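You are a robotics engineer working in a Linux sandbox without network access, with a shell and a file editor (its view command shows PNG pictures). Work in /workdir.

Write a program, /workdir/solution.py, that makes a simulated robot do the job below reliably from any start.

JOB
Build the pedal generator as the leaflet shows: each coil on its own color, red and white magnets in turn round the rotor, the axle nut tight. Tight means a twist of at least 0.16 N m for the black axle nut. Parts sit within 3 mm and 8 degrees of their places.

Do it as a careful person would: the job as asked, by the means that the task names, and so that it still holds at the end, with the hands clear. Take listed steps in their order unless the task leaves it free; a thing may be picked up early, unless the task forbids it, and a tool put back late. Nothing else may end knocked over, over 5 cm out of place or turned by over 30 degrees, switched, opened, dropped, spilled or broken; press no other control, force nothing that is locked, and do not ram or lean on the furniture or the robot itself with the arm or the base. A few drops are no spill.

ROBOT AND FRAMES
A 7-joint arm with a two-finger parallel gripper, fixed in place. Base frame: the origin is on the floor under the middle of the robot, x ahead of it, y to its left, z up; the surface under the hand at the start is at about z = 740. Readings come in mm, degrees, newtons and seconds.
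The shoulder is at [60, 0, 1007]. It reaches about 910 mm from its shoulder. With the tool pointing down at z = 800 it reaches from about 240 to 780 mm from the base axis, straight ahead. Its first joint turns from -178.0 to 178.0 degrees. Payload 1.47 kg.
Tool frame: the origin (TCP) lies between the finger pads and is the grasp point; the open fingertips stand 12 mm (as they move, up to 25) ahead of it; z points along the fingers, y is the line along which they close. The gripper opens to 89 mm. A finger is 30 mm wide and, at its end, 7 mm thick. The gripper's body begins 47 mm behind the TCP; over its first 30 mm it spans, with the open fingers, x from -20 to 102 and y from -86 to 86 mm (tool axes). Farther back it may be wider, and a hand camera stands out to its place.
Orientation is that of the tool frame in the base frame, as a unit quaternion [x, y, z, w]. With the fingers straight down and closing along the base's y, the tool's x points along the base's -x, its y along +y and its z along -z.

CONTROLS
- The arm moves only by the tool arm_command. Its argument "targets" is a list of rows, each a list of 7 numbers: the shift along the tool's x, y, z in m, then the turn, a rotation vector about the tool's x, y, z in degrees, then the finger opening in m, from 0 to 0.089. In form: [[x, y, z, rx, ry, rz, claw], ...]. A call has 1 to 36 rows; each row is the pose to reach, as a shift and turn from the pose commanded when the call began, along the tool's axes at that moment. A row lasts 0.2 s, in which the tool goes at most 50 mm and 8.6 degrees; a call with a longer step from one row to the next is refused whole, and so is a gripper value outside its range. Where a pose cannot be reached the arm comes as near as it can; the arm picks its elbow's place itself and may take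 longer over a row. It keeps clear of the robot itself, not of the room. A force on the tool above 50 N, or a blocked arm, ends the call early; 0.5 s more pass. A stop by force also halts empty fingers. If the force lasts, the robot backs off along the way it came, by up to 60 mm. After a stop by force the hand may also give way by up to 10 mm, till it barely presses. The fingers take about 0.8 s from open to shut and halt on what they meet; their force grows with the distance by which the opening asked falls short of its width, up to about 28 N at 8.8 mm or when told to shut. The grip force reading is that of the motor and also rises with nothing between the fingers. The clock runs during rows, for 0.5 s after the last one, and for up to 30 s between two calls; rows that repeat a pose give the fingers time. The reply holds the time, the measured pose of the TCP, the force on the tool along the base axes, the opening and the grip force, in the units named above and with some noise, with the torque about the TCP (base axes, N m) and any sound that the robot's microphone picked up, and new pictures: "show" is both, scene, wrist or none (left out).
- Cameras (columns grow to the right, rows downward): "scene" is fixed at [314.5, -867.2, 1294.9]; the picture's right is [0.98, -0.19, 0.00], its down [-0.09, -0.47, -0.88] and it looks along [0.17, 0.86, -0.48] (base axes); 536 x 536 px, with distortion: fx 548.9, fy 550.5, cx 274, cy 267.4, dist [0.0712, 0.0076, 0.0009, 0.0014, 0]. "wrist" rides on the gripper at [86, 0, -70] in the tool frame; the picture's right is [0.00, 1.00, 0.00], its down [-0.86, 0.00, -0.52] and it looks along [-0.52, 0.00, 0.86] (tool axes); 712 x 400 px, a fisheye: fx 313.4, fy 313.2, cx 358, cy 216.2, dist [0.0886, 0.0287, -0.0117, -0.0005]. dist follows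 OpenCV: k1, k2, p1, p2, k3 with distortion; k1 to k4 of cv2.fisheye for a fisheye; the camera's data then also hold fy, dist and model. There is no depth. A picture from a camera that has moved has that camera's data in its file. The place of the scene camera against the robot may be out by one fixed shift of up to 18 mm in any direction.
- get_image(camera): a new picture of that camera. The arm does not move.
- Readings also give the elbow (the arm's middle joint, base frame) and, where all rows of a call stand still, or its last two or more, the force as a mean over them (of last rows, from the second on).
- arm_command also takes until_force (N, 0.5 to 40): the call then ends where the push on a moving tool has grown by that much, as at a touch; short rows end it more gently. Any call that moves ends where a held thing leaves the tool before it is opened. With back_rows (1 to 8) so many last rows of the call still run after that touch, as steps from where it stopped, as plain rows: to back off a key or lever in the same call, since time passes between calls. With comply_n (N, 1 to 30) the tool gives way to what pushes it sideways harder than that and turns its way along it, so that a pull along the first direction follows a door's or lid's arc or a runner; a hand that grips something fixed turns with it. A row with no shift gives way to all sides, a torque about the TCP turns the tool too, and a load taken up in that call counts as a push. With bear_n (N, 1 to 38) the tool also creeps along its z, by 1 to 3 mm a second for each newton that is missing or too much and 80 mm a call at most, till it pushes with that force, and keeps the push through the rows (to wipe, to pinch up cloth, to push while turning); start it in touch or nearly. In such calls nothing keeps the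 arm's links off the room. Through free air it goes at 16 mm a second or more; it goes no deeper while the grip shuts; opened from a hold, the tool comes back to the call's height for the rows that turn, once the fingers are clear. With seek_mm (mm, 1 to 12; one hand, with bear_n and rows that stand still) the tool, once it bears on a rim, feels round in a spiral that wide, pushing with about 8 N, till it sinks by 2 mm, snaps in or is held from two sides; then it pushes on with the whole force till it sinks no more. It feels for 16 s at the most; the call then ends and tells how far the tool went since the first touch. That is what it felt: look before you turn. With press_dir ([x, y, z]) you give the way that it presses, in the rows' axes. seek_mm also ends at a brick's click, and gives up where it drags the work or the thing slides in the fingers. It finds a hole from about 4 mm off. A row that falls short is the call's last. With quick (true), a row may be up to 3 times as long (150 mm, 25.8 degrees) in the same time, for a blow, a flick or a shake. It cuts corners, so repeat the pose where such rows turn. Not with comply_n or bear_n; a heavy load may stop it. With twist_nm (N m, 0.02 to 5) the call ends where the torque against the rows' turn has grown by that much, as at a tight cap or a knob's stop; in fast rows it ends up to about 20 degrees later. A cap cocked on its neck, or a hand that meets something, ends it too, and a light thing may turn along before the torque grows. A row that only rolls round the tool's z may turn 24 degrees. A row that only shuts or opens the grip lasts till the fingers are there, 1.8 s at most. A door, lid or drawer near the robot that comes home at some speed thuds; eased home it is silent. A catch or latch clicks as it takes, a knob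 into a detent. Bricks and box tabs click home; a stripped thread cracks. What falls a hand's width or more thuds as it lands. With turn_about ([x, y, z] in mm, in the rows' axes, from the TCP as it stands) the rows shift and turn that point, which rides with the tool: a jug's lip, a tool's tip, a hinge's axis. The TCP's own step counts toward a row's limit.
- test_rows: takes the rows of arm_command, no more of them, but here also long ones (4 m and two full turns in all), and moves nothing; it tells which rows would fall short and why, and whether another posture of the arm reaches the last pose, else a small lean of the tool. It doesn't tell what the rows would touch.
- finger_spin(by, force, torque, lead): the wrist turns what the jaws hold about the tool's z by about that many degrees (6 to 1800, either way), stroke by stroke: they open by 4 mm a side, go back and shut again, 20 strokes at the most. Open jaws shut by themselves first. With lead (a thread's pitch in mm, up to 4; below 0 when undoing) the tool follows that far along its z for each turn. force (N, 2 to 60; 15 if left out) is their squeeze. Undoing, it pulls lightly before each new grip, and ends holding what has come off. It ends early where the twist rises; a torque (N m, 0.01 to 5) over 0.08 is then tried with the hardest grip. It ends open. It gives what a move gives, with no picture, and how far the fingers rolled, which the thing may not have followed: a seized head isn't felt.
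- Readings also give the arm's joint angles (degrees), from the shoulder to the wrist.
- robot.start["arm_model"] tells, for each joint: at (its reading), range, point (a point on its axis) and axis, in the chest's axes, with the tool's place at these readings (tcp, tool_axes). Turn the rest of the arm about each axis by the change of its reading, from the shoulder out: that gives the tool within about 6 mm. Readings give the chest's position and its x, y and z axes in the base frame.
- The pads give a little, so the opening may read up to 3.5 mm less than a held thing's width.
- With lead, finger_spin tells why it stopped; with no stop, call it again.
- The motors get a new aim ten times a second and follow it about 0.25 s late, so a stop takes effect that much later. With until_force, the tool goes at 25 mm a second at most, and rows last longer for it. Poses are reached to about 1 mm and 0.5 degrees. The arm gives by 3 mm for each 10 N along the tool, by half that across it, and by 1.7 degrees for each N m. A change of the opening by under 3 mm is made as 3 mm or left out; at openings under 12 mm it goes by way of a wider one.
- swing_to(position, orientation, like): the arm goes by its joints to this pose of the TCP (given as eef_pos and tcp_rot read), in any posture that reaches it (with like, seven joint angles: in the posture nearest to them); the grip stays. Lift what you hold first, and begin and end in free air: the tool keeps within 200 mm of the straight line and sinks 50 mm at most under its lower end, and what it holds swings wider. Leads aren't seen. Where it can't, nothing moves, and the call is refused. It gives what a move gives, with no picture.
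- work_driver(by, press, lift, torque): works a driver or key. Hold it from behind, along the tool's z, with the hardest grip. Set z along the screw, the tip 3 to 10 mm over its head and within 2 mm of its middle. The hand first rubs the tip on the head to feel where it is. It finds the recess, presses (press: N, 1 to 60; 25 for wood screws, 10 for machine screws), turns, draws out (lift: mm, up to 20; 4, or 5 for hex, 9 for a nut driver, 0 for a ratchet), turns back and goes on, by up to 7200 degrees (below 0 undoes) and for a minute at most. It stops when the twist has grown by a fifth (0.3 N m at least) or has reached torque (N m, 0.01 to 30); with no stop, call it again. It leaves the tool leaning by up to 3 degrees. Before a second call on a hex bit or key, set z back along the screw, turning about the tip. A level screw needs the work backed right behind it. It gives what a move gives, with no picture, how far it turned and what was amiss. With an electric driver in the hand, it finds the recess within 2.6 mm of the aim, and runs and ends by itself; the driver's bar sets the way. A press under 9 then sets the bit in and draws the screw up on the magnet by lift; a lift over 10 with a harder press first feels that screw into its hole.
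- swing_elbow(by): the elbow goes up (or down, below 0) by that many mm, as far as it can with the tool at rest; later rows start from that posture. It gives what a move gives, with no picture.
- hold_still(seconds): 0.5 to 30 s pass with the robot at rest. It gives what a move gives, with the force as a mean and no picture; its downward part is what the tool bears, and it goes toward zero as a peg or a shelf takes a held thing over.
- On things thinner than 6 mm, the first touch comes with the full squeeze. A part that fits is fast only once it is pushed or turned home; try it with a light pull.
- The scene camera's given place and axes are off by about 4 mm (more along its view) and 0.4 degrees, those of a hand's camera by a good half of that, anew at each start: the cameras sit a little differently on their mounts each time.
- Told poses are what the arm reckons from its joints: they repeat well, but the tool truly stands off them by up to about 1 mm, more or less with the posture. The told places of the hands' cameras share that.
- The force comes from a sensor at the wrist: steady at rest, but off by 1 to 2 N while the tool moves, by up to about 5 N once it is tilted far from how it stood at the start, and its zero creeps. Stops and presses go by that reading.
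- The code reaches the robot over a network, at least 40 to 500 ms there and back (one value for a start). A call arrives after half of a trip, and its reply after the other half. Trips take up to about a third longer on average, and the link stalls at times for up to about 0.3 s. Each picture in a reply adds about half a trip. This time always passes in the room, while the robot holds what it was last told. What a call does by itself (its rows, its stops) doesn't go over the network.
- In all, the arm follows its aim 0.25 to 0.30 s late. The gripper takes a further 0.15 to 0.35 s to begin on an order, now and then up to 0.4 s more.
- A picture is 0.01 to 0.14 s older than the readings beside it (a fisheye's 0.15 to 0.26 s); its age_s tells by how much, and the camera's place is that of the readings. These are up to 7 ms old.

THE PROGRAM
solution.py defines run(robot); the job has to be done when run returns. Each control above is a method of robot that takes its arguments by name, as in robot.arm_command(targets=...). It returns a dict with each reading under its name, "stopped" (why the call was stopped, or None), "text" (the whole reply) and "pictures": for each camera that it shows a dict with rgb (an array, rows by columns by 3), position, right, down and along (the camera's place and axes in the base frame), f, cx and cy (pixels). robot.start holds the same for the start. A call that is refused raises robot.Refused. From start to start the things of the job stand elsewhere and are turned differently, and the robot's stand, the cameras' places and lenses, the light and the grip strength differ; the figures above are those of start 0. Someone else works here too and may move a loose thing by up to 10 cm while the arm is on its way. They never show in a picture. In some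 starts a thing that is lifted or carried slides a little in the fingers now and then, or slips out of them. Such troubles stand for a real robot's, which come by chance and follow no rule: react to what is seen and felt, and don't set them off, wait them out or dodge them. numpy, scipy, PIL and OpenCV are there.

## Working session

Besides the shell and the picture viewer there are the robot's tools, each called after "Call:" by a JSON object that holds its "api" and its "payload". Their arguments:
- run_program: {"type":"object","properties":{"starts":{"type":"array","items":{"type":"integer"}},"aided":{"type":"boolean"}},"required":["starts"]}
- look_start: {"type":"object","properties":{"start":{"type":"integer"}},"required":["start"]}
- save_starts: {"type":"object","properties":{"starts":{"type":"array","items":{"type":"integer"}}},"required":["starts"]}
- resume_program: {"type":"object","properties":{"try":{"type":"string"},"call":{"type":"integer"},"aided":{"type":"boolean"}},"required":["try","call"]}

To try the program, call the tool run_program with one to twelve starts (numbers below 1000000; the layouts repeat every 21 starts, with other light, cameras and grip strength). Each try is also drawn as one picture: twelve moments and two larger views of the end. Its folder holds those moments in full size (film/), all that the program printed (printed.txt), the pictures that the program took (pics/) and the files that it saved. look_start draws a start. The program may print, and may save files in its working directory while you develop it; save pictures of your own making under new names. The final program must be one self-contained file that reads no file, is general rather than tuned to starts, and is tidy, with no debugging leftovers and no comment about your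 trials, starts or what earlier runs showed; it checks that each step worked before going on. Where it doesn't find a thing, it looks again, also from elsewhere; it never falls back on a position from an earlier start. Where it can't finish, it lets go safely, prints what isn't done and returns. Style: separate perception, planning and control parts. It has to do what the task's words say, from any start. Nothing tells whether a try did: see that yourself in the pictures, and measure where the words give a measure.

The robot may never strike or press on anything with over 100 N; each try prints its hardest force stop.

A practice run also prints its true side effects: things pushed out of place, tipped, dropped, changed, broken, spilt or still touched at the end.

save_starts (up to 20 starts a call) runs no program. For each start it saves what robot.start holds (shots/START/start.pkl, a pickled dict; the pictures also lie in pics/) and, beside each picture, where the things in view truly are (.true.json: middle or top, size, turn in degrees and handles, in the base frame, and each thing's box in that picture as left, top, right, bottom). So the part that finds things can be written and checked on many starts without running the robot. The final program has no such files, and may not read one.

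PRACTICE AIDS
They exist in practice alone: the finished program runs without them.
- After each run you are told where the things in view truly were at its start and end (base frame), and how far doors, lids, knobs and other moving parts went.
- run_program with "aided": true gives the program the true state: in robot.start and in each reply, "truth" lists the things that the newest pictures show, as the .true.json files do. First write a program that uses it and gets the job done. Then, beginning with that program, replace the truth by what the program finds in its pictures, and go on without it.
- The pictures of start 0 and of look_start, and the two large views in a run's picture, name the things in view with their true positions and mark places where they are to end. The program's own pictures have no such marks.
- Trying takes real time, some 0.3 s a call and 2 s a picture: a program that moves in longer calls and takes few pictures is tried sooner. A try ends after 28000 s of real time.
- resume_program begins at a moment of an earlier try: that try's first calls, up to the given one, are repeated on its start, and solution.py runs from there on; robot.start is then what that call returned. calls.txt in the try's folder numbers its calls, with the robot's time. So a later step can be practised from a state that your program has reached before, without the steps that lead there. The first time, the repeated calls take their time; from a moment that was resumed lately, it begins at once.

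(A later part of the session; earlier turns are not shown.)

```bash
cd /workdir/dev; cat see.py
```

```text
WORKSPACE = (-120, -900), (960, 640)
SURE, LIKELY, FAINT = 0.5, 0.33, 0.26   # agreements: a thing is found at once, for want of a better spot, or is still there
LETTER = 0.2                # the least contrast of a magnet's letter


def stiffness(spread, axes=np.eye(3)):
    """How firmly a pose is known: spreads along and about these axes (mm, degrees), as an information matrix."""
    both = np.kron(np.eye(2), axes)
    return both @ np.diag(np.r_[spread[:3], np.radians(spread[3:])] ** -2.0) @ both.T


FLAT = stiffness((30, 30, 0.01, 0.01, 0.01, 30))
TILTED = stiffness((30, 30, 0.1, 15, 15, 30))
SLIDING = stiffness((1, 1, 0.01, 0.01, 0.01, 0.01))
GUIDED = stiffness((0.3, 0.3, 3, 0.5, 0.5, 2))
FREE = stiffness((30, 30, 30, 5, 5, 30))


def refine(shape, pose, view, prior, reaches=(3, 3, 2, 1.5, 1.2), blockers=(), expected=None, others=(), slack=2.2):
    """Fits a pose to the edges in a view; the prior holds it near the first pose, or near expected(pose).

    Other views help to fix the turn; each of them may see the thing about `slack` pixels off."""
    first, slips = pose, np.zeros((1 + len(others), 2))
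    prior = block_diag(prior, 1e6 * np.eye(2), np.eye(2 * len(others)) / slack ** 2)
    for reach in reaches:
        rows, offsets, strengths = [], [], []
        for k, one in enumerate((view, *others)):
            points, pixels, normals = one.outline(shape, pose, blockers)
            if len(points) >= 8:
                points = carry(pose, points)
                slopes = ((one.project(points + 0.1 * np.eye(3)[:, None]) - pixels) * normals).sum(-1).T * 10
                rows.append(np.hstack([slopes, np.cross(points - pose[:3, 3], slopes), np.kron(np.eye(len(slips))[k], normals)]))
                offset, strength = one.find_edges(pixels + slips[k], normals, reach)
                offsets.append(offset)
                strengths.append(strength)
        if not rows:
            break
        rows, offsets, strengths = map(np.concatenate, (rows, offsets, strengths))
        pull, step = prior @ np.r_[difference(expected(pose) if expected else first, pose), -slips.ravel()], np.zeros(len(prior))
        for _ in range(4):
            weights = strengths ** 2 / (1 + ((offsets - rows @ step) / (reach / 3)) ** 2)
            step = np.linalg.solve(rows.T @ (rows * weights[:, None]) + prior, rows.T @ (weights * offsets) + pull)
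        pose, slips = nudge(pose, step[:6]), slips + step[6:].reshape(-1, 2)
    return pose


def agreement(view, kind, pose, blockers=(), coloured=True):
    """How well the view shows this thing's edges and colour at this pose (0 to 1), and how much of it is in sight."""
    points, pixels, normals = view.outline(kind.shape, pose, blockers)
    if len(points) < 8:
        return 0.0, 0.0
    offsets, strengths = view.find_edges(pixels, normals, 1.5)
    edges = np.mean(strengths * np.exp(-(offsets / 0.9) ** 2))
    colour = view.sample(view.colours[kind.colour], view.project(carry(pose, kind.inwards(points)))).mean() if coloured else 1
    return edges * (0.5 + min(colour, 0.5)), len(points) / len(kind.shape.visible(carry(invert(pose), view.eye))[0])


def mean_agreement(views, kind, pose, blockers=()):
    """The agreement of several views, each of which may see the thing a millimetre or two off; close ones count more."""
    scores, weights = np.array([agreement(view, kind, refine(kind.shape, pose, view, SLIDING, (3, 1.5), blockers), blockers)
                                for view in views]).T
    weights = weights * [(300 / np.linalg.norm(view.eye - pose[:3, 3])) ** 2 for view in views]
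    return scores @ weights / (weights.sum() + 0.03)


def resting(kind, pose, level):
    """The pose, raised or lowered till the thing's lowest point is on this level."""
    return shift(z=level - lowest(kind, pose)) @ pose


def levelled(pose, level=TABLE):
    return shift(*pose[:2, 3], level) @ turn("z", azimuth(pose[:, 0]))


@cache
def stances(kind):
    """The ways a thing may rest on level 0 with its middle over the origin, and which of them are flat."""
    spins = np.arange(0, 360 / kind.symmetry, 15 if kind.small else 5) if kind.symmetry else [0]
    poses, flat = [], []
    for tilt in kind.tilts:
        for bearing in range(0, 180 if tilt == 90 else 360, 15 if tilt > 20 else 45 if tilt else 360):
            for spin in spins:
                pose = turn("z", bearing) @ turn("x", tilt) @ turn("z", spin) @ shift(z=-kind.height / 2)
                poses.append(resting(kind, pose, 0))
                flat.append(tilt == 0 or (tilt == 90 and spin % 90 == 0))
    return np.array(poses), np.array(flat)


def scan(kind, poses, views, spot, radius, step):
    """Slides each pose over a grid round the spot; gives its best score and where that is."""
    grid = np.mgrid[-radius:radius + 0.1:step, -radius:radius + 0.1:step, 0:1].reshape(3, -1).T
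    grid = grid[np.linalg.norm(grid, axis=1) <= radius + 0.1]
    axes, origins = poses[:, :3, :3], poses[:, :3, 3] + (*spot[:2], 0)
    total = np.zeros((len(poses), len(grid)))
    for view in views:
        which, sample = np.nonzero(kind.shape.facing(np.einsum("sji,sj->si", axes, view.eye - origins)))
        thinning = max(1, len(which) // (60 * len(poses)))
        which, edges = which[::thinning], kind.shape.edges[sample[::thinning]]
        points, ahead, inner = (view.project(np.einsum("sij,sj->si", axes[which], local) + origins[which])
                                for local in (edges[:, 0], edges[:, 0] + 0.2 * edges[:, 1], kind.inwards(edges[:, 0])))
        direction = np.round(np.arctan2(*((ahead - points) * (1, -1)).T) * 8 / np.pi).astype(int) % 8
        height, width = view.rgb.shape[:2]
        slide = np.round(view.project(spot + grid) - view.project(spot)).astype(int) @ (1, width)
        firsts, counts = np.searchsorted(which, np.arange(len(poses))), np.bincount(which)[:, None]
        for image, pixels, plane, weight in ((view.edge_maps, points, direction, 1 / 255),
                                             (view.colours[kind.colour], inner, 0, 0.2)):
            index = np.round(pixels).astype(int) @ (1, width) + plane * height * width
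            total += weight * np.add.reduceat(image.take(index[:, None] + slide, mode="clip"), firsts, dtype=np.int32) / counts
    return total.max(1), grid[total.argmax(1)] + (*spot[:2], 0)


def nearest_views(views, kind, spot, blockers=()):
    """The closest views that show most of a thing at this spot."""
    rim = spot + np.c_[regular_polygon(12, kind.radius), np.zeros(12)]
    shares = [view.shows(rim, blockers).mean() for view in views]
    ranked = sorted((np.linalg.norm(view.eye - spot) / share ** 2, k)
                    for k, (view, share) in enumerate(zip(views, shares)) if share > 0.45)
    return [views[k] for distance, k in ranked[:3] if distance < 2.5 * ranked[0][0]]


def locate(kind, views, spot, radius, levels, blockers=(), doubt=lambda part: 0.0, hint=None):
    """The likeliest pose of a thing near the spot, and how well the views, the best one first, agree with it."""
    if not views:
        return None, 0.0
    poses, flat = stances(kind)
    level = np.r_[np.repeat(levels, flat.sum()), np.full((~flat).sum(), levels[0])]
    poses = np.concatenate([poses[flat]] * len(levels) + [poses[~flat]])
    poses[:, 2, 3] += level
    flat = np.arange(len(poses)) < flat.sum() * len(levels)
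    fine = np.linalg.norm(views[0].eye - spot) < 230
    scores, places = scan(kind, poses, views[:1 if fine else 2], spot, radius, (1 if kind.small else 1.5) * (1.3 if fine else 2))
    starts = [(frame(places[k]) @ poses[k], flat[k], level[k]) for group in [flat & (level == one) for one in levels] + [~flat]
              for k in [k for k in np.argsort(-scores) if group[k]][:3]]
    results = []
    for start, is_flat, ground in starts + ([] if hint is None else [(hint, False, levels[0])]):
        def expected(pose):
            return resting(kind, frame(pose[:3, 3], start[:3, :3]) if is_flat else pose, ground)

        pose = refine(kind.shape, start, views[0], FLAT if is_flat else TILTED, blockers=blockers, expected=expected,
                      others=() if is_flat else views[1:])
        score = mean_agreement(views, kind, pose, blockers) - 0.025 * (not is_flat) - doubt(Part(kind, pose))
        if kind in MAGNETS:
            sides = [lettering(views, pose, normal) for normal in np.vstack([np.eye(3)[:2], -np.eye(3)[:2]])]
            score -= 0.1 * any(contrast > 1.5 * LETTER and quality > 0.6 for contrast, quality in sides)
        results.append((pose, score))
    return max(results, key=lambda result: result[1])


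def triangulate(kind, pose, views, blockers):
    """The pose, moved along the first view's line of sight to where all views agree with it best, and how well they do."""
    def support(one):
        scores, shares = np.array([agreement(view, kind, one, blockers) for view in views]).T
        return np.mean(scores * np.sqrt(shares))

    sight = Part(kind, pose).centre - views[0].eye
    poses = [frame(sight * rise / sight[2]) @ pose for rise in np.arange(-12, 22, 1.2)]
    pose = refine(kind.shape, max(poses, key=support), views[0], FREE, blockers=blockers, others=views[1:], slack=0.25)
    return pose, support(pose)


def lettering(views, pose, normal):
    """The contrast on the magnet's face with this normal in the view that shows it best, and how well that is."""
    half = np.array([11, 7, 8.5])
    patch = (np.mgrid[-1:1:9j, -1:1:9j, -1:1:9j].reshape(3, -1).T * (1 - np.abs(normal)) * (4.5, 4, 4)) + normal * half
    patch, best = carry(pose, patch + (0, 0, half[2])), (0.0, 0.0)
    for view in views:
        way = view.eye - patch.mean(0)
        quality = unit(way) @ pose[:3, :3] @ normal * 300 / np.linalg.norm(way)
        if quality > best[1] and view.shows(patch).all():
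            dark, bright = np.percentile(view.sample(view.image, view.project(patch))[..., 1], (8, 92))
            best = (bright - dark) / (bright + 30), quality
    return best


def letter_up(views, pose):
    """The magnet's pose with its z out of the lettered end."""
    (top, top_seen), (bottom, bottom_seen) = lettering(views, pose, UP), lettering(views, pose, -UP)
    right = top > LETTER if top_seen > bottom_seen else bottom < LETTER
    return pose if right else pose @ shift(z=17) @ turn("x", 180)


def held_pose(kind, expected, view, blockers):
    """The pose of a part in the fingers: about as it was taken, unless the view shows that it has slid down."""
    closing = view.told_tool[:3, 1]
    down = unit(closing * closing[2] - UP)
    axes, reaches = np.c_[np.cross(closing, down), closing, down], (5, 4, 3, 2, 1.5, 1.2)
    firm = refine(kind.shape, expected, view, stiffness((0.8, 1, 0.6, 0.5, 1.5, 1.5), axes), reaches, blockers)
    loose = stiffness((0.8, 1, 5, 0.5, 6, 1.5), axes)
    slid = [refine(kind.shape, frame(way * down) @ expected, view, loose, reaches, blockers) for way in (0, 2.5, 5, 7.5)]
    fits = [(agreement(view, kind, pose, blockers, False)[0], pose) for pose in slid]
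    score, pose = max(fits, key=lambda fit: fit[0])
    gain, slide = score - agreement(view, kind, firm, blockers, False)[0], difference(pose, expected)[:3] @ down
    note("    slide %.1f tilt %.1f gain %.2f" % (slide, np.degrees(difference(pose, expected)[3:] @ closing), gain))
    return pose if gain > 0.15 or (gain > 0 and slide > 3.6) else firm


def camera_correction(sightings):
    """The change of the camera's seat on the hand with which these sightings (view, pose) of the stator agree best."""
    def misfit(unknown):
        correction, stator = nudge(np.eye(4), unknown[:6]), shift(*unknown[6:8], TABLE) @ turn("z", unknown[8])
        errors = [difference(view.told @ correction @ invert(view.pose) @ pose, stator) / (0.7, 0.7, 0.5, 0.004, 0.004, 0.003)
                  for view, pose in sightings]
        return np.concatenate(errors + [unknown[:6] / (1.3, 1.3, 4, 0.0025, 0.0025, 0.0025)])

    last = sightings[-1][1]
    return nudge(np.eye(4), least_squares(misfit, np.r_[np.zeros(6), last[:2, 3], azimuth(last[:, 0])], loss="soft_l1", f_scale=2).x[:6])


class Floor:
    """A map of the table in cells of 2 mm, which tells how many of the views show a colour at each cell."""

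    def __init__(self, views, low, high, z):
        self.low, self.views = np.array(low[:2], float), views
        x, y = np.mgrid[low[0]:high[0]:2.0, low[1]:high[1]:2.0]
        self.points = np.dstack([x, y, np.full(x.shape, z)])
        self.pixels = [view.project(self.points).astype(np.float32) for view in views]
        self.weights = [view.shows(self.points) * (400 / np.linalg.norm(self.points - view.eye, axis=-1)) ** 2 for view in views]
        self.cover = sum(self.weights)

    def share(self, colour):
        seen = sum(view.sample(view.colours[colour], pixels) * weights
                   for view, pixels, weights in zip(self.views, self.pixels, self.weights))
        return np.float32(seen / (self.cover + 0.1))

    def outside(self, solids, margin):
        free = np.ones(self.cover.shape, bool)
        for solid in solids:
            reach = np.linalg.norm(solid.half) + margin
            first, last = np.int32(np.maximum((solid.pose[:2, 3] - self.low + [[-reach], [reach]]) / 2, 0))
            near = slice(first[0], last[0] + 1), slice(first[1], last[1] + 1)
            free[near] &= solid.distance(np.minimum(self.points[near], (np.inf, np.inf, solid.pose[2, 3]))) > margin
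        return free

    def blobs(self, mask, least_area):
        """The points of each connected patch of the mask that covers at least this area, the largest first."""
        mask = cv2.morphologyEx(np.uint8(mask), cv2.MORPH_OPEN, np.ones((3, 3)))
        _, labels, stats, _ = cv2.connectedComponentsWithStats(mask)
        areas = 4 * stats[:, cv2.CC_STAT_AREA]
        return [self.points[labels == k][:, :2] for k in np.argsort(-areas) if k and areas[k] > least_area]

    def gatherings(self, colours, size):
        """The two spots where all these colours come together most within about this size."""
        response = np.prod([cv2.GaussianBlur(self.share(colour), (0, 0), size / 4) for colour in colours], 0)
        spots = []
        while len(spots) < 2 and response.max() > 0:
            cell = np.unravel_index(response.argmax(), response.shape)
            spots.append(self.points[cell])
            cv2.circle(response, cell[::-1], int(size / 2), 0, -1)
        return spots

    def peaks(self, kind, allowed=True):
        """Spots where the kind's colour gathers in about its size, the likeliest first."""
        share, size = self.share(kind.colour) * allowed, kind.radius / 2
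        inner, outer = (cv2.blur(cv2.blur(share, (n, n)), (n // 2 | 1,) * 2) for n in (int(1.5 * size) | 1, int(3.5 * size) | 1))
        spots, response = [], np.float32((inner - outer) * allowed)
        while len(spots) < kind.count + 8 and response.max() > 0.05:
            cell = np.unravel_index(response.argmax(), response.shape)
            spots.append(self.points[cell])
            cv2.circle(response, cell[::-1], int(0.65 * kind.radius) + 3, 0, -1)
        return spots


def box_round(points, top):
    (x, y), (length, width), angle = cv2.minAreaRect(np.float32(points))
    corner = np.array([length / 2 + 1, width / 2 + 1])
    return box((*-corner, TABLE - 20), (*corner, top)).moved(shift(x, y) @ turn("z", angle))


def leaflet_solid(points, stator):
    """The leaflet on its stand, from the straight foot of the white patch that it makes on the map."""
    towards, best = azimuth(points.mean(0) - stator[:2]), (0,)
    for bearing in towards + np.arange(-45, 45, 0.5):
        depth = points @ turn("z", bearing)[:2, 0]
        rise = np.convolve(np.bincount(np.int32(depth - depth.min())), np.r_[np.ones(5), -np.ones(5)])
        best = max(best, (rise.max(), bearing, depth.min() + rise.argmax() - 5))
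    _, bearing, foot = best
    depth, across = (points @ turn("z", bearing)[:2, :2]).T
    across = across[(depth > foot) & (depth < foot + 25)]
    base = turn("z", bearing) @ shift(foot, 0, TABLE) @ turn("y", 28)
    return box((0, across.min() - 5, -150), (300, across.max() + 5, 330)).moved(base)


class Scene:
    """What is known of the table: the views taken, the parts found and what stands in the way."""

    def __init__(self):
        self.views, self.correction = [], np.eye(4)
        self.stator, self.parts, self.boards, self.fixtures = None, [], [], []
        self.table_edge = None
        self.misses = []    # parts that weren't where they had been seen

    def add(self, view):
        view.remount(self.correction)
        self.views.append(view)

    def of_kind(self, kind):
        return [part for part in self.parts if part.kind is kind]

    def solids(self, without=()):
        own = [solid for part in (self.stator, *self.parts) if part not in without for solid in part.solids]
        return own + self.boards + self.fixtures

    def blockers(self, part, spot):
        """The solids of other parts that could hide something at this spot."""
        return [solid for other in (self.stator, *self.parts) if other is not part
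                and np.linalg.norm(other.centre - spot) < other.kind.radius + 70 for solid in other.solids]

    def base(self, kind):
        return self.stator if kind is STATOR else self.of_kind(kind)[0]

    def loose(self, kind):
        return [part for part in self.of_kind(kind) if part.base is None]

    def missing(self):
        return [kind for kind in LOOSE_KINDS if len(self.of_kind(kind)) < kind.count]

    def on_axle(self, part):
        return np.linalg.norm((part.centre - self.stator.centre)[:2]) < 3 and part.tilt < 8 and part.bottom < TABLE + AXLE_TOP

    def riders(self, base):
        """The parts that are fitted to the base, or to a part that is."""
        return [part for part in self.parts if part.base and base in (part.base, part.base.base)]

    def assembly(self, base):
        """The base with what rides on it, as one kind of thing. On the stator, the riders only hide edges."""
        shape, riders = Shape(), self.riders(base)
        covered = any(part.kind is COVER for part in riders)
        for part in (base, *riders):
            pose = invert(base.pose) @ part.pose
            if base is self.stator and part is not base:
                shape.solids += [solid.moved(pose) for solid in part.kind.shape.solids]
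            elif not (covered and part.kind in MAGNETS):
                shape.include(HUB if covered and part.kind is ROTOR else part.kind.shape, pose)
        return replace(base.kind, shape=shape)

    def displace(self, base, pose):
        pose = levelled(pose, base.pose[2, 3])
        for part in self.riders(base):
            part.pose = pose @ invert(base.pose) @ part.pose
        base.pose = pose

    def track(self, view, with_rotor=False, blockers=(), thorough=False):
        """Takes the pose of the stator, and of the rotor on it, from a new view; tells whether it is about where it was."""
        for base in [self.stator] + self.of_kind(ROTOR) * with_rotor:
            kind, fits = self.assembly(base), []
            for spin in [0] if base is self.stator else sorted(range(-90, 90, 5), key=abs):
                pose = refine(kind.shape, base.pose @ turn("z", spin), view, FLAT, (6, 4, 3, 2, 1.5, 1.2), blockers)
                score, in_sight = agreement(view, kind, pose, blockers)
                fits.append((score - abs(spin) / 1500, pose))
                if spin == 0 and not thorough and (score > 0.4 or len(self.riders(base)) > 8):
                    break
            score, pose = max(fits, key=lambda fit: fit[0])
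            note("  " + kind.name, difference(pose, base.pose)[[0, 1, 5]] * (1, 1, 57), "%.2f %.2f" % (score, in_sight), len(fits))
            if score > LIKELY:
                self.displace(base, pose)
            elif base is self.stator and in_sight > 0.1:
                return False
        return True

    def seated(self, kind, base, place, views):
        """Tells whether the views show a part of this kind at this place, and if so counts it as fitted to the base."""
        blockers, fits = self.blockers(None, place[:3, 3]), []
        for view in views:
            pose = refine(kind.shape, place, view, GUIDED, blockers=blockers)
            score, in_sight = agreement(view, kind, pose, blockers)
            note("  seated", difference(pose, place) * (1, 1, 1, 57, 57, 57), "%.2f %.2f" % (score, in_sight))
            fits.append((score * (np.linalg.norm(difference(pose, place)[:3]) < 3), in_sight, azimuth(pose[:, 0])))
        scores, shares, spins = np.array(fits).T
        if scores @ shares <= LIKELY * shares.sum():
            return False
        self.parts.append(Part(kind, frame(place[:3, 3]) @ turn("z", spins[scores.argmax()]), base=base))
        return True

    def sight_stator(self, view, low, high):
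        """The stator's pose as this view alone shows it, or None."""
        kind = self.assembly(self.stator) if self.stator else STATOR
        covered = any(rotor.base for rotor in self.of_kind(ROTOR))
        floor = Floor([view], low, high, PLATE)
        for spot in floor.peaks(replace(STATOR, colour="generator"))[:3] if covered else floor.gatherings(("black", *COILS), 75):
            pose, _ = locate(STATOR, nearest_views([view], STATOR, spot), spot, 30, (TABLE,))
            if pose is not None:
                ray = (pose[:3, 3] - view.eye) / np.linalg.norm(pose[:3, 3] - view.eye)
                fits = [refine(kind.shape, frame(depth * ray) @ pose, view, FREE, (4, 3, 2, 1.5, 1.2)) for depth in (-10, -5, 0, 5, 10)]
                pose = max(fits, key=lambda fit: agreement(view, kind, fit)[0])
                score, in_sight = agreement(view, kind, pose)
                if score > SURE and in_sight > 0.4:
                    return pose

    def calibrate(self, near):
        """Finds the stator in each view, and corrects the camera's seat by the sightings that agree most."""
        sightings = [(view, self.sight_stator(view, near - 220, near + 220)) for view in self.views]
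        sightings = [(view, pose) for view, pose in sightings if pose is not None]
        if not sightings:
            return False
        groups = [[one for one in sightings if np.linalg.norm(difference(one[1], pose)[:3]) < 15] for _, pose in sightings]
        group = max(groups, key=len)
        group = [(view, spun_towards(pose, group[0][1], STATOR.symmetry)) for view, pose in group]
        self.correction = camera_correction(group)
        view, pose = sightings[-1]
        pose = view.told @ self.correction @ invert(view.pose) @ pose
        for one in self.views:
            one.remount(self.correction)
        self.stator = Part(STATOR, refine(STATOR.shape, levelled(pose), view, FLAT))
        return True

    def map_table(self):
        """Finds the boards, the cloth, the leaflet and the edge of the table in all the views."""
        floor = Floor(self.views, *WORKSPACE, BOARD - 2)
        wood, table = floor.share("wood"), floor.share("table")
        bare = cv2.morphologyEx(np.uint8(wood + table > 0.6), cv2.MORPH_OPEN, np.ones((15, 15)))
        self.table_edge = cv2.convexHull(np.float32(np.vstack(floor.blobs(bare, 15000))))
        self.boards = [box_round(points, BOARD) for points in floor.blobs(self.on_table(floor) & (wood > 0.6), 12000)]
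        self.fixtures = [box_round(points, TABLE + 50) for points in floor.blobs(floor.share("teal") > 0.6, 5000)]
        far = np.linalg.norm(floor.points[..., :2], axis=-1) > 500
        paper = cv2.morphologyEx(np.uint8(far & (floor.share("white") > 0.4)), cv2.MORPH_CLOSE, np.ones((5, 5)))
        ahead = [points for points in floor.blobs(paper, 5000) if np.ptp(points, axis=0).max() > 200]
        self.fixtures += [leaflet_solid(points, self.stator.centre) for points in ahead[:1]]

    def on_table(self, floor):
        corners = np.int32((self.table_edge[:, 0] - floor.low)[:, ::-1] / 2)
        return cv2.erode(cv2.fillConvexPoly(np.zeros(floor.cover.shape, np.uint8), corners, 1), np.ones((7, 7))) > 0

    def doubt(self, part):
        """How unlikely it is that a part rests like this, given where the boards are and where it was sought in vain."""
        misses = sum(one.kind is part.kind and np.linalg.norm(one.centre - part.centre) < 12 for one in self.misses)
        inset = -min(solid.distance_in_plan(part.centre) for solid in self.boards + self.stator.solids[:1])
        if part.astray:
            return 0.05 * misses
        if not part.flat:
            return 0.05 * misses + 0.1 * (inset > 5 or inset < -part.kind.radius - 8)
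        return 0.05 * misses + 0.15 * (inset < -3 if part.bottom > BOARD - 1 else inset > 0)

    def lying(self, kind, floor):
        """Likely poses, with their scores, of unknown parts of this kind on the table or a board."""
        known = [solid for part in (self.stator, *self.parts) for solid in part.solids]
        allowed = self.on_table(floor) & floor.outside(known, 4) & floor.outside(self.fixtures, 14)
        found = []
        for spot in floor.peaks(kind, allowed):
            if sum(score > SURE for _, score in found) >= kind.count - len(self.of_kind(kind)):
                break
            blockers = self.blockers(None, spot)
            views = nearest_views(floor.views, kind, spot, blockers)
            found.append(locate(kind, views, spot, 12 if kind.small else 18, (TABLE, BOARD), blockers, self.doubt))
        return found

    def fallen(self, kind, views, shaft):
        """Likely poses, with their scores, of a part that lies on the generator or is stuck at a spot of the shaft."""
        solids = [solid for part in (self.stator, *self.parts) if part.bottom > BOARD + 2 or part is self.stator for solid in part.solids]
        pitch, found = 14 if kind.small else 26, []
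        tiles = self.stator.centre + np.mgrid[-104:105:pitch, -104:105:pitch, 0:1].reshape(3, -1).T
        tiles[:, 2] = np.max([(solid.distance_in_plan(tiles) < 0) * solid.corners()[:, 2].max() for solid in solids], 0)
        disc = np.c_[np.vstack([regular_polygon(12, kind.radius * share) for share in (0.4, 0.8)]), np.full(24, kind.height / 2)]
        for spot in (*tiles[tiles[:, 2] > TABLE], *shaft):
            for view in nearest_views(views, kind, spot + UP * kind.height / 2, solids):
                if view.sample(view.colours[kind.colour], view.project(spot + disc)).mean() > 0.25:
                    pose, score = locate(kind, [view], spot, 0.75 * pitch, spot[2:], solids)
                    if score > LIKELY:
                        pose, score = triangulate(kind, pose, sorted(views, key=lambda one: one is not view), solids)
                        found.append((pose, score - self.doubt(Part(kind, pose))))
        [note("  fallen?", Part(kind, pose).centre, "tilt %.0f score %.2f" % (Part(kind, pose).tilt, score)) for pose, score in sorted(found, key=lambda one: -one[1])[:6]]
        return found

    def adopt(self, kind, fits, views, least):
        """Adds the parts of this kind that are missing, at the best of these poses."""
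        for pose, score in sorted(fits, key=lambda fit: -fit[1]):
            if score > least and kind in self.missing():
                part = Part(kind, letter_up(views, pose) if kind in MAGNETS else pose, self.views.index(views[0]))
                rivals = [other for other in self.parts if other.base is None or other.kind is kind]
                if all(np.linalg.norm(part.centre - other.centre) > 13 for other in rivals):
                    self.parts.append(part)
                    note("  found", kind.name, part.centre, "tilt %.0f score %.2f" % (part.tilt, score))

    def find_parts(self, views, low, high, least=LIKELY, elsewhere=None):
        """Adds the missing parts that these views show on the table, unless a pose from elsewhere (by kind) is likelier."""
        floor = Floor(views, low, high, BOARD + 8)
        for kind in self.missing():
            self.adopt(kind, self.lying(kind, floor) + (elsewhere or {}).get(kind, []), views, least)

    def refit(self, part, view):
        """Takes a loose part's pose from a new view; tells whether it is still about where it was."""
        views, blockers = self.views[part.since:], self.blockers(part, part.centre)
        others = nearest_views([one for one in views if one is not view], part.kind, part.centre, blockers)
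        levels = [part.bottom] if part.astray else (TABLE, BOARD)
        pose, _ = locate(part.kind, [view] + others[:2], part.centre, 6, levels, blockers, self.doubt, None if part.flat else part.pose)
        score, in_sight = agreement(view, part.kind, pose, blockers)
        note("refit", part.kind.name, Part(part.kind, pose).centre - part.centre, "tilt %.0f>%.0f score %.2f %.2f" % (part.tilt, Part(part.kind, pose).tilt, score, in_sight))
        if score > FAINT:
            part.pose = letter_up(views, pose) if part.kind in MAGNETS else pose
        return score > FAINT

    def ring_colours(self):
        """The colour of the ring round each post."""
        def vote(post, colour):
            ring = carry(self.stator.pose, np.c_[post + regular_polygon(16, 16), np.full(16, PLATE - TABLE)])
            return sum(view.sample(view.colours[colour], view.project(ring)) @ view.shows(ring).astype(float) for view in views)

        views = [view for view in self.views if agreement(view, STATOR, self.stator.pose)[0] > LIKELY]
        return [max(COILS, key=lambda colour: vote(post, colour)) for post in POSTS]
```

```bash
cd /workdir/dev; cat arm.py plan.py
```

```text
WIDE = 89.0


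def hand_axes(bearing, lean=0.0):
    """Fingers down, the camera on the side of this bearing; a positive lean tips the fingers that way."""
    return turn("z", bearing) @ turn("x", 180) @ turn("y", lean)


class Kinematics:
    """The arm's joints, to tell in advance which poses it reaches and in what posture."""

    def __init__(self, start):
        model, chest = start["arm_model"], np.array(start["chest position"], float)
        self.rest, self.limits = np.radians(model["at"]), np.radians(model["range"])
        self.points, self.axes = np.array(model["point"]) + chest, unit(np.array(model["axis"], float))
        self.tcp = np.array(model["tcp"]) + chest
        self.tool = Rotation.from_matrix(np.array(model["tool_axes"]).T).as_matrix()
        self.shoulder = self.points[0]

    def forward(self, joints):
        rotation, offset = np.tile(np.eye(3), (len(joints), 1, 1)), np.zeros((len(joints), 3))
        points, axes = [], []
        for point, axis, angle in zip(self.points, self.axes, (joints - self.rest).T):
            points.append(rotation @ point + offset)
            axes.append(rotation @ axis)
            rotation = rotation @ Rotation.from_rotvec(np.outer(angle, axis)).as_matrix()
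            offset = points[-1] - rotation @ point
        return rotation @ self.tcp + offset, rotation @ self.tool, np.stack(points, 1), np.stack(axes, 1)

    def solve(self, poses):
        """Elbow-up postures for the poses: joint angles (degrees), whether each is reached, and the joints' places."""
        poses = np.reshape(poses, (-1, 4, 4))
        goal, goal_axes = poses[:, :3, 3], poses[:, :3, :3]
        wrist = goal - 250 * goal_axes[:, :, 2] - self.shoulder
        joints = np.tile(np.radians([0.0, 10, 0, 90, 0, 80, 0]), (len(poses), 1))
        joints[:, 0] = np.arctan2(wrist[:, 1], wrist[:, 0])
        rest = self.forward(joints)[1].transpose(0, 2, 1) @ goal_axes
        joints[:, 6] = np.arctan2(rest[:, 1, 0] - rest[:, 0, 1], rest[:, 0, 0] + rest[:, 1, 1])
        low, high = (self.limits[:6] + np.radians([8, -8])).T
        low[3], high[3] = np.radians([30, 162])
        for _ in range(25):
            tcp, tool, points, axes = self.forward(joints)
            error = np.hstack([(goal - tcp) / 300, Rotation.from_matrix(goal_axes @ tool.transpose(0, 2, 1)).as_rotvec()])
            jacobian = np.concatenate([np.cross(axes, tcp[:, None] - points) / 300, axes], 2)
            jacobian[:, 2] = 0
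            step = (jacobian @ np.linalg.solve(jacobian.transpose(0, 2, 1) @ jacobian + 1e-3 * np.eye(6), error[..., None]))[..., 0]
            joints += step * np.minimum(1, 0.4 / (np.abs(step).max(1, keepdims=True) + 1e-9))
            joints[:, :6] = np.clip(joints[:, :6], low, high)
        return wrap(np.degrees(joints)), np.linalg.norm(error, axis=1) < 0.003, points


def swing_and_twist(start, end, near=0.0):
    """The turn between two poses as a tilt (rotation vector) and a roll about the tool's z (degrees, nearest to `near`)."""
    axis = np.cross(start[:3, 2], end[:3, 2])
    tilt = unit(axis) * np.radians(angle_between(start[:3, 2], end[:3, 2]))
    rest = (cv2.Rodrigues(tilt)[0] @ start[:3, :3]).T @ end[:3, :3]
    return tilt, near + wrap(azimuth(rest[:, 0]) - near)


def glide(start, end, stride=45.0, roll_near=0.0):
    """Poses on the straight way from start to end, each within one row's reach of the last."""
    tilt, roll = swing_and_twist(start, end, roll_near)
    way, lean = end[:3, 3] - start[:3, 3], np.degrees(np.linalg.norm(tilt))
    count = int(max(1, np.ceil(np.linalg.norm(way) / stride), np.ceil(lean / 7)))
    room = np.sqrt((8.2 * count) ** 2 - lean ** 2)
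    spins = int(np.ceil(max(abs(roll) - room, 0) / 23))
    apart = np.sign(roll) * min(abs(roll), 23 * spins)

    def at(share, rolled):
        return nudge(start, np.r_[way, tilt] * share) @ turn("z", (roll - apart) * share + rolled)

    half = count // 2
    return ([at(k / count, 0) for k in range(1, half + 1)]
            + [at(half / count, apart * k / spins) for k in range(1, spins + 1)]
            + [at(k / count, apart) for k in range(half + 1, count + 1)])


def within_row(start, end):
    step = difference(invert(start) @ end, np.eye(4))
    rolls_only = np.linalg.norm(step[:3]) < 0.01 and np.linalg.norm(step[3:5]) < 1e-4
    return np.linalg.norm(step[:3]) < 49 and np.degrees(np.linalg.norm(step[3:])) < (23.5 if rolls_only else 8.4)
TRAVEL_FLOOR = TABLE + AXLE_TOP + 12    # nothing of the hand or its load goes lower on the way
HAND_BODY = [box((-24, -54, -77), (24, 54, -47)), box((-39, -54, -160), (39, 54, -77)), box((-58, -17, -116), (-34, 17, -75)),
             box((24, -19, -97), (105, 19, -54)), cylinder(46, -280, -160)]


@cache
def hand_points(opening):
    """Points on the hand, and the clearance that each is to keep."""
    fingers = finger_solids(opening)
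    tips = np.vstack([solid.surface(3.5) for solid in fingers[0::4]])
    shafts = np.vstack([solid.surface(6) for solid in fingers[1::4]])
    rest = np.vstack([solid.surface(9) for solid in fingers[2::4] + fingers[3::4] + HAND_BODY])
    return np.vstack([tips, shafts, rest]), np.r_[np.full(len(tips), 1.2), np.full(len(shafts), 2.0), np.full(len(rest), 4.0)]


@cache
def hand_corners(opening):
    points = hand_points(opening)[0]
    return points[ConvexHull(points).vertices]


def clear(points, margins, solids):
    if (points[:, 2] - margins).min() < TABLE:
        return False
    low, high = points.min(0), points.max(0)
    for solid in solids:
        if np.linalg.norm(np.clip(solid.pose[:3, 3], low, high) - solid.pose[:3, 3]) < np.linalg.norm(solid.half) + 5:
            if (solid.distance(points) < margins).any():
                return False
    return True


def hand_clear(tool, opening, solids, leeway=0.0):
    points, margins = hand_points(round(opening))
    return clear(carry(tool, points), margins - leeway, solids)


def way_out(tool):
    """The direction, as near to straight up as can be, in which open fingers slide off a thing."""
    return unit(UP - tool[:3, 1] * tool[2, 1])


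def raised(tool, opening, floor, direction=UP, load=()):
    """The tool, moved along the direction till the hand and its load (points, tool frame) are just above the floor."""
    lowest = carry(tool, np.vstack([hand_corners(round(opening)), *load]))[:, 2].min()
    return frame(direction * (floor - lowest) / direction[2]) @ tool


@dataclass
class Grip:
    """How the fingers take a part: the tool's pose in the part's frame, and the width between them."""
    tool: np.ndarray
    width: float
    cost: float = 0.0

    @property
    def straight(self):
        return angle_between(self.tool[:3, 2], -UP) < 7


def straight_grips(kind):
    """Grips along the part's axis, as it is to be put in its place."""
    def grip(bite, aside):
        return Grip(shift(aside, 0, kind.height - bite + fingertip(kind.width)) @ hand_axes(0), kind.width,
                    abs(aside) / 4 + (kind.bite - bite) / 2)

    bites = [bite for bite in kind.bite - np.array([0, 1, 2.5, 4.5]) if bite > 5.5]
    asides = (0, 3, -3) if kind is NUT or not kind.small else (0, 4, -4, 8, -8)
    return sorted((grip(bite, aside) for bite in bites for aside in asides), key=lambda one: one.cost)


@cache
def leaning_grips(kind):
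    """Grips from all round a line of closing, to fetch a part from afar or to set it upright."""
    length = kind.bite + 2 if kind is ROTOR else kind.height
    if kind in MAGNETS:
        sides = [(np.eye(4), 14, 11, 8.5), (turn("z", 90), 22, 7, 8.5), (turn("x", 90), 17, 11, 7)]
    else:
        sides = [(np.eye(4), kind.width, 0, length / 2)] + [(turn("x", 90), length, 8, 8)] * (kind.small and length > kind.radius)
    grips = []
    for side, width, across, along in sides:
        patch = np.mgrid[-across:across:11j, 0:0:1j, -along:along:15j].reshape(3, -1).T
        for lean in range(-180, 180, 15) if kind in MAGNETS else (0, 8, -8, 16, -16, 24, -24, 32, -32, 40, -40, 50, -50, 60, -60, 75, -75):
            for aside in (0, 5, -5, 9, -9, 13, -13):
                for depth in np.arange(along - 1.5, -5, -2):
                    tool = hand_axes(0, lean) @ shift(aside, 0, depth - fingertip(width))
                    x, _, z = carry(invert(tool), patch).T
                    held = np.mean((np.abs(x) < 15) & (z < fingertip(width)))
                    tool = shift(z=kind.height - length / 2) @ side @ tool
                    free = not kind.skirt or carry(tool, hand_corners(round(width)))[:, 2].min() > kind.skirt + 1.5
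                    if free and held > (0.2 if kind.small else 0.4):
                        grips.append(Grip(tool, width, 1 / held + abs(aside) / 10))
    return grips


def like_poses(kind, pose):
    """The poses of the part that the fingers can't tell from this one."""
    if kind.symmetry:
        spins = range(0, 360, 180 if kind in MAGNETS else 60 if kind is ROTOR else 15)
    else:
        spins = azimuth(pose[2, :2]) + np.arange(0, 360, 15)
    poses = [pose @ turn("z", spin) for spin in spins]
    if kind.reversible:
        poses += [one @ shift(z=kind.height) @ turn("y", 180) for one in poses]
    return [one for one in poses if one[2, 2] > -0.5 or not kind.reversible]


def rocked_poses(part):
    """The part tipped a little to each side, as the fingers will tip it if they take it askew."""
    rocks = [frame(part.centre + 2 * UP) @ turn((*axis, 0), 15) @ frame(-part.centre) for axis in regular_polygon(8, 1)]
    return [pose for rock in rocks for pose in like_poses(part.kind, rock @ part.pose)]


@dataclass
class Transfer:
    """A planned way to take a part: the grip, the tool's pose for it and how far the fingers open."""
    grip: Grip
    pick: np.ndarray
    gap: float


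@dataclass(eq=False)
class Seat:
    """A part's place: its pose on the stator or the rotor, and how far above that it meets its post, pocket or hub."""
    kind: Kind
    base: Kind
    pose: np.ndarray
    entry: float
    drop: float = 0.0       # from how high it is let slide, where the fingers have no room

    @property
    def symmetry(self):
        """In how many turns the part fits; 0 if in any."""
        return self.kind.symmetry if self.base is ROTOR else 0


def plan_seats(scene, shoulder):
    """The places of all parts in the leaflet's order; the coils from the farthest post on."""
    inward = carry(invert(scene.stator.pose), shoulder)[:2]
    posts = sorted(zip(POSTS, scene.ring_colours()), key=lambda one: one[0] @ inward)
    plate, rotor = PLATE - TABLE, PLATE - TABLE + SLEEVE.height
    seats = [Seat(COILS[colour], STATOR, shift(*post, plate), POST_HEIGHT) for post, colour in posts]
    seats += [Seat(SLEEVE, STATOR, shift(z=plate), AXLE_TOP - plate, 13), Seat(ROTOR, STATOR, shift(z=rotor), AXLE_TOP - rotor)]
    seats += [Seat(MAGNETS[k % 2], ROTOR, turn("z", 45 * k) @ shift(POCKET_RADIUS, 0, POCKET_FLOOR), POCKET_DEPTH) for k in range(8)]
    cover, bearing = POCKET_FLOOR + RED_MAGNET.height - 0.6, rotor + HUB_TOP
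    seats += [Seat(kind, ROTOR, shift(z=z), HUB_TOP - z) for kind, z in ((COVER, cover), (PULLEY, cover + COVER.height))]
    return seats + [Seat(kind, STATOR, shift(z=z), AXLE_TOP - z) for kind, z in ((BEARING, bearing), (NUT, bearing + BEARING.height))]


@dataclass
class LeadIn:
    """How a close-fitting part is led in: tipped so that one corner or side dips in, slid to the wall there, and set upright."""
    pivot: np.ndarray
    tip: np.ndarray         # a rotation vector in degrees
    offsets: np.ndarray     # sideways: as it dips in, once it has slid, and once it is upright

    def pose(self, stage, depth):
        """The part's pose against its pose at the entry; stage 0 is dipped in, 1 slid, 2 upright and 3 back in the middle."""
        x, y = (np.interp(stage, range(4), [*column, 0]) for column in self.offsets.T)
        tipped = nudge(shift(*self.pivot), np.r_[0, 0, 0, np.radians(self.tip) * np.clip(2 - stage, 0, 1)])
        return shift(x, y, -depth) @ tipped @ shift(*-self.pivot)


def lead_ins(kind):
    """The ways to lead a part in; none for those that have play or a chamfer to guide them."""
    if kind in MAGNETS:
        offsets = np.array([(-1.7, -1.7), (1.0, 1.0), (1.0, 2.3)])
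        return [LeadIn(np.array([11 * x, 7 * y]), np.array([-10 * y, 7 * x, 0]), offsets * (x, y))
                for x, y in ((1, 1), (-1, -1), (1, -1), (-1, 1))]
    flats = regular_polygon(6, 1, 30) if kind in (COVER, PULLEY) else []
    return [LeadIn(16.3 * flat, 7 * np.cross(UP, (*flat, 0)), np.outer((2.4, -1.0, -1.0), flat)) for flat in flats]


class Planner:
    def __init__(self, kinematics, scene):
        self.kinematics, self.scene = kinematics, scene
        self.variety, self.random = 0.0, np.random.default_rng(0)   # a chance cost, so that a failed grip isn't just repeated

    def reach_costs(self, tools, width):
        """How awkward each tool pose is for the arm (infinite if it is out of reach), and the wrist's roll there."""
        above = [raised(tool, width, TRAVEL_FLOOR + 10, way_out(tool)) for tool in tools]
        joints, reached, points = self.kinematics.solve(np.array([*tools, *above]))
        reached &= points[:, 3:, 2].min(1) > TABLE + 95
        for solid in self.scene.fixtures:
            reached &= solid.distance(points[:, 3:]).min(1) > 65
        reached &= np.abs(joints[:, 6]) < np.degrees(self.kinematics.limits[6, 1]) - 6
        rolls = joints[:len(tools), 6]
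        return np.where(reached.reshape(2, -1).all(0), (rolls / 130) ** 4, np.inf), rolls

    def options(self, poses, grip, known, leeway=0.0):
        """The tool poses for the grip on these poses of a part that are in reach: (cost, roll, index), cheapest first."""
        tools = poses @ grip.tool
        fair = (tools[:, 2, 2] < -0.35) & (np.abs(tools[:, 2, 1]) < 0.7)
        fair &= (hand_corners(round(grip.width)) @ tools[:, 2, :3].T).min(0) + tools[:, 2, 3] > TABLE + 1.2 - leeway
        keys = {k: (k, grip.tool[:3, :3].tobytes()) for k in np.flatnonzero(fair)}
        new = [k for k in keys if keys[k] not in known]
        if new:
            known.update(zip([keys[k] for k in new], zip(*self.reach_costs(tools[new], grip.width))))
        return sorted((known[key][0] + 2 * abs(tools[k, 2, 1]), known[key][1], k) for k, key in keys.items() if known[key][0] < np.inf)

    @staticmethod
    def opens_freely(tool, width, gap, solids, leeway=0.0):
        """Whether the hand, opened to the gap, gets to this pose and shuts there without touching anything else."""
        out = way_out(tool)
        return all(hand_clear(frame(out * back) @ tool, opening, solids, leeway)
                   for back, opening in ((0, width), (0, gap), (12, gap), (30, gap), (60, gap), (110, gap)))

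    def transfer(self, part, origins, grips, goals, goal_costs):
        """The best way to take the part at one of the origins with one of the grips and put it at one of the goals, or None."""
        solids, origins = self.scene.solids(without=[part]), np.array(origins)
        known_picks, known_places, best, least = {}, {}, None, np.inf

        def price(grip):
            steepest = [-(poses @ grip.tool)[:, 2, 2].min() for poses in (origins, goals)]
            own = grip.cost + self.variety * self.random.random()
            return own + sum(np.arccos(np.clip(steepest, -1, 1))) if min(steepest) > 0.35 else np.inf

        for cost, grip in sorted(((price(grip), grip) for grip in grips), key=lambda one: one[0]):
            if cost + 0.3 >= least or cost == np.inf:
                break
            picks = self.options(origins, grip, known_picks)
            places = sorted(self.options(goals, grip, known_places), key=lambda one: one[0] + goal_costs[one[2]]) if picks else []
            for place_cost, roll, k in places:
                place_cost += cost + goal_costs[k]
                if place_cost < least and self.opens_freely(goals[k] @ grip.tool, grip.width, grip.width + 4, solids):
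                    tries = sorted((own + abs(turned - roll) / 400 + (slack < 10), j, slack) for own, turned, j in picks for slack in (14, 7))
                    for pick_cost, j, slack in tries:
                        if pick_cost + place_cost < least and self.opens_freely(origins[j] @ grip.tool, grip.width, grip.width + slack, solids):
                            least = pick_cost + place_cost
                            best = Transfer(grip, origins[j] @ grip.tool, grip.width + slack)
                    break
        return best

    def spare_spots(self, part):
        """Two spots of bare table within easy reach."""
        scene, shoulder = self.scene, self.kinematics.shoulder
        sector = shift(*shoulder[:2], TABLE + 4) @ turn("z", azimuth(scene.stator.centre - shoulder))
        radii, bearings = np.mgrid[280:640:15, -1.1:1.1:0.04].reshape(2, -1)
        spots = carry(sector, np.c_[radii * np.cos(bearings), radii * np.sin(bearings), 0 * radii])
        rooms = [solid.distance(spots) + 20 * (solid in scene.boards) for solid in scene.solids(without=[part])]
        rooms.append([cv2.pointPolygonTest(scene.table_edge, tuple(spot[:2]), True) for spot in spots])
        room = np.min(rooms, 0) - part.kind.radius
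        cost = np.abs(radii - 430) / 10 + np.linalg.norm(spots - part.centre, axis=1) / 40 - np.minimum(room, 60)
        first = spots[cost.argmin()]
        return first, spots[np.where(np.linalg.norm(spots - first, axis=1) > 120, cost, np.inf).argmin()]

    def spare_goals(self, part):
        """Poses at spare spots with their costs: first upright ones, then ones on the side with the top to the robot."""
        kind, spots = part.kind, self.spare_spots(part)
        tips = [("y", 0)] + [(axis, tip) for axis in ("xy" if kind in MAGNETS else "y") for tip in (15, -15) if part.tilt > 50]
        upright = [(turn("z", spin) @ turn(axis, tip), abs(tip) / 12) for spin in range(0, 360, 30) for axis, tip in tips]
        lying = [(turn("z", bearing) @ turn("y", -90) @ turn("z", spin), abs(abs(bearing) - 60) / 40)
                 for bearing in range(-90, 91, 30) for spin in range(0, 360, 90)]
        for attitudes in (upright, lying):
            goals = [resting(kind, frame(spot) @ turn("z", azimuth(spot - self.kinematics.shoulder)) @ attitude @ shift(z=-kind.height / 2), TABLE)
                     for spot in spots for attitude, _ in attitudes]
            yield np.array(goals), np.array([cost + 0.5 * second for second in (0, 1) for _, cost in attitudes])

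    def seat_goals(self, seat):
        """The poses in which a part may be let go at its seat, and their costs: a magnet is best seen from outside."""
        kind, pose = seat.kind, frame(UP * seat.drop) @ self.scene.base(seat.base).pose @ seat.pose
        spins = np.arange(0, 360, 360 // seat.symmetry if seat.symmetry else 15)
        return np.array([pose @ turn("z", spin) for spin in spins]), 1.5 * (spins > 0) * (kind in MAGNETS)

    def fetch(self, parts, seat):
        """One of the parts and a way to take it: straight to the seat if that can be done, else to a spare spot."""
        for part in parts:
            if part.tilt < 50 or part.kind.reversible:
                if transfer := self.transfer(part, like_poses(part.kind, part.pose), straight_grips(part.kind), *self.seat_goals(seat)):
                    return part, transfer
        for askew, part in product((False, True), parts):
            origins = rocked_poses(part) if askew else like_poses(part.kind, part.pose)
            for goals, costs in self.spare_goals(part):
                if transfer := self.transfer(part, origins, leaning_grips(part.kind), goals, costs):
                    return part, transfer
        return None, None

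    def place(self, grip, choices, roll):
        """A tool pose that brings a part in this grip to a goal of the first choice (goals, costs) that has one, or None."""
        solids = self.scene.solids()
        for (goals, costs), leeway in product(choices, (0, 1.5)):
            options = self.options(goals, grip, {}, leeway)
            for _, k in sorted((cost + costs[k] + abs(turned - roll) / 400, k) for cost, turned, k in options):
                if self.opens_freely(goals[k] @ grip.tool, grip.width, grip.width + 4, solids, leeway):
                    return goals[k] @ grip.tool

    def lead_ins(self, kind, entry, grip):
        """The ways to lead the held part in at this entry that the arm reaches."""
        ways = lead_ins(kind)
        reached = self.kinematics.solve([entry @ way.pose(0, 0) @ grip.tool for way in ways])[1] if ways else []
        return [way for way, fine in zip(ways, reached) if fine] or ways

    def route(self, start, end, roll, opening, load=()):
        """Poses on a clear way between two raised poses, with the wrist rolling by about this much."""
        shoulder = self.kinematics.shoulder * (1, 1, 0)
        least = min(340, *(np.linalg.norm((pose[:3, 3] - shoulder)[:2]) for pose in (start, end)))
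        for pull, lift in ((0, 0), (40, 30), (90, 60), (150, 120)):
            poses = glide(start, end, 45 - pull / 6, roll)
            for k, pose in enumerate(poses[:-1]):
                outward, bulge = (pose[:3, 3] - shoulder) * (1, 1, 0), np.sin(np.pi * (k + 1) / len(poses))
                radius = max(least, np.linalg.norm(outward) - pull * bulge)
                pose = frame(unit(outward) * radius - outward + UP * lift * bulge) @ pose
                lifted = raised(pose, opening, TRAVEL_FLOOR - 2, load=load)
                poses[k] = lifted if lifted[2, 3] > pose[2, 3] else pose
            if all(hand_clear(pose, opening, self.scene.fixtures) for pose in poses[:-1]):
                break
        return poses
```

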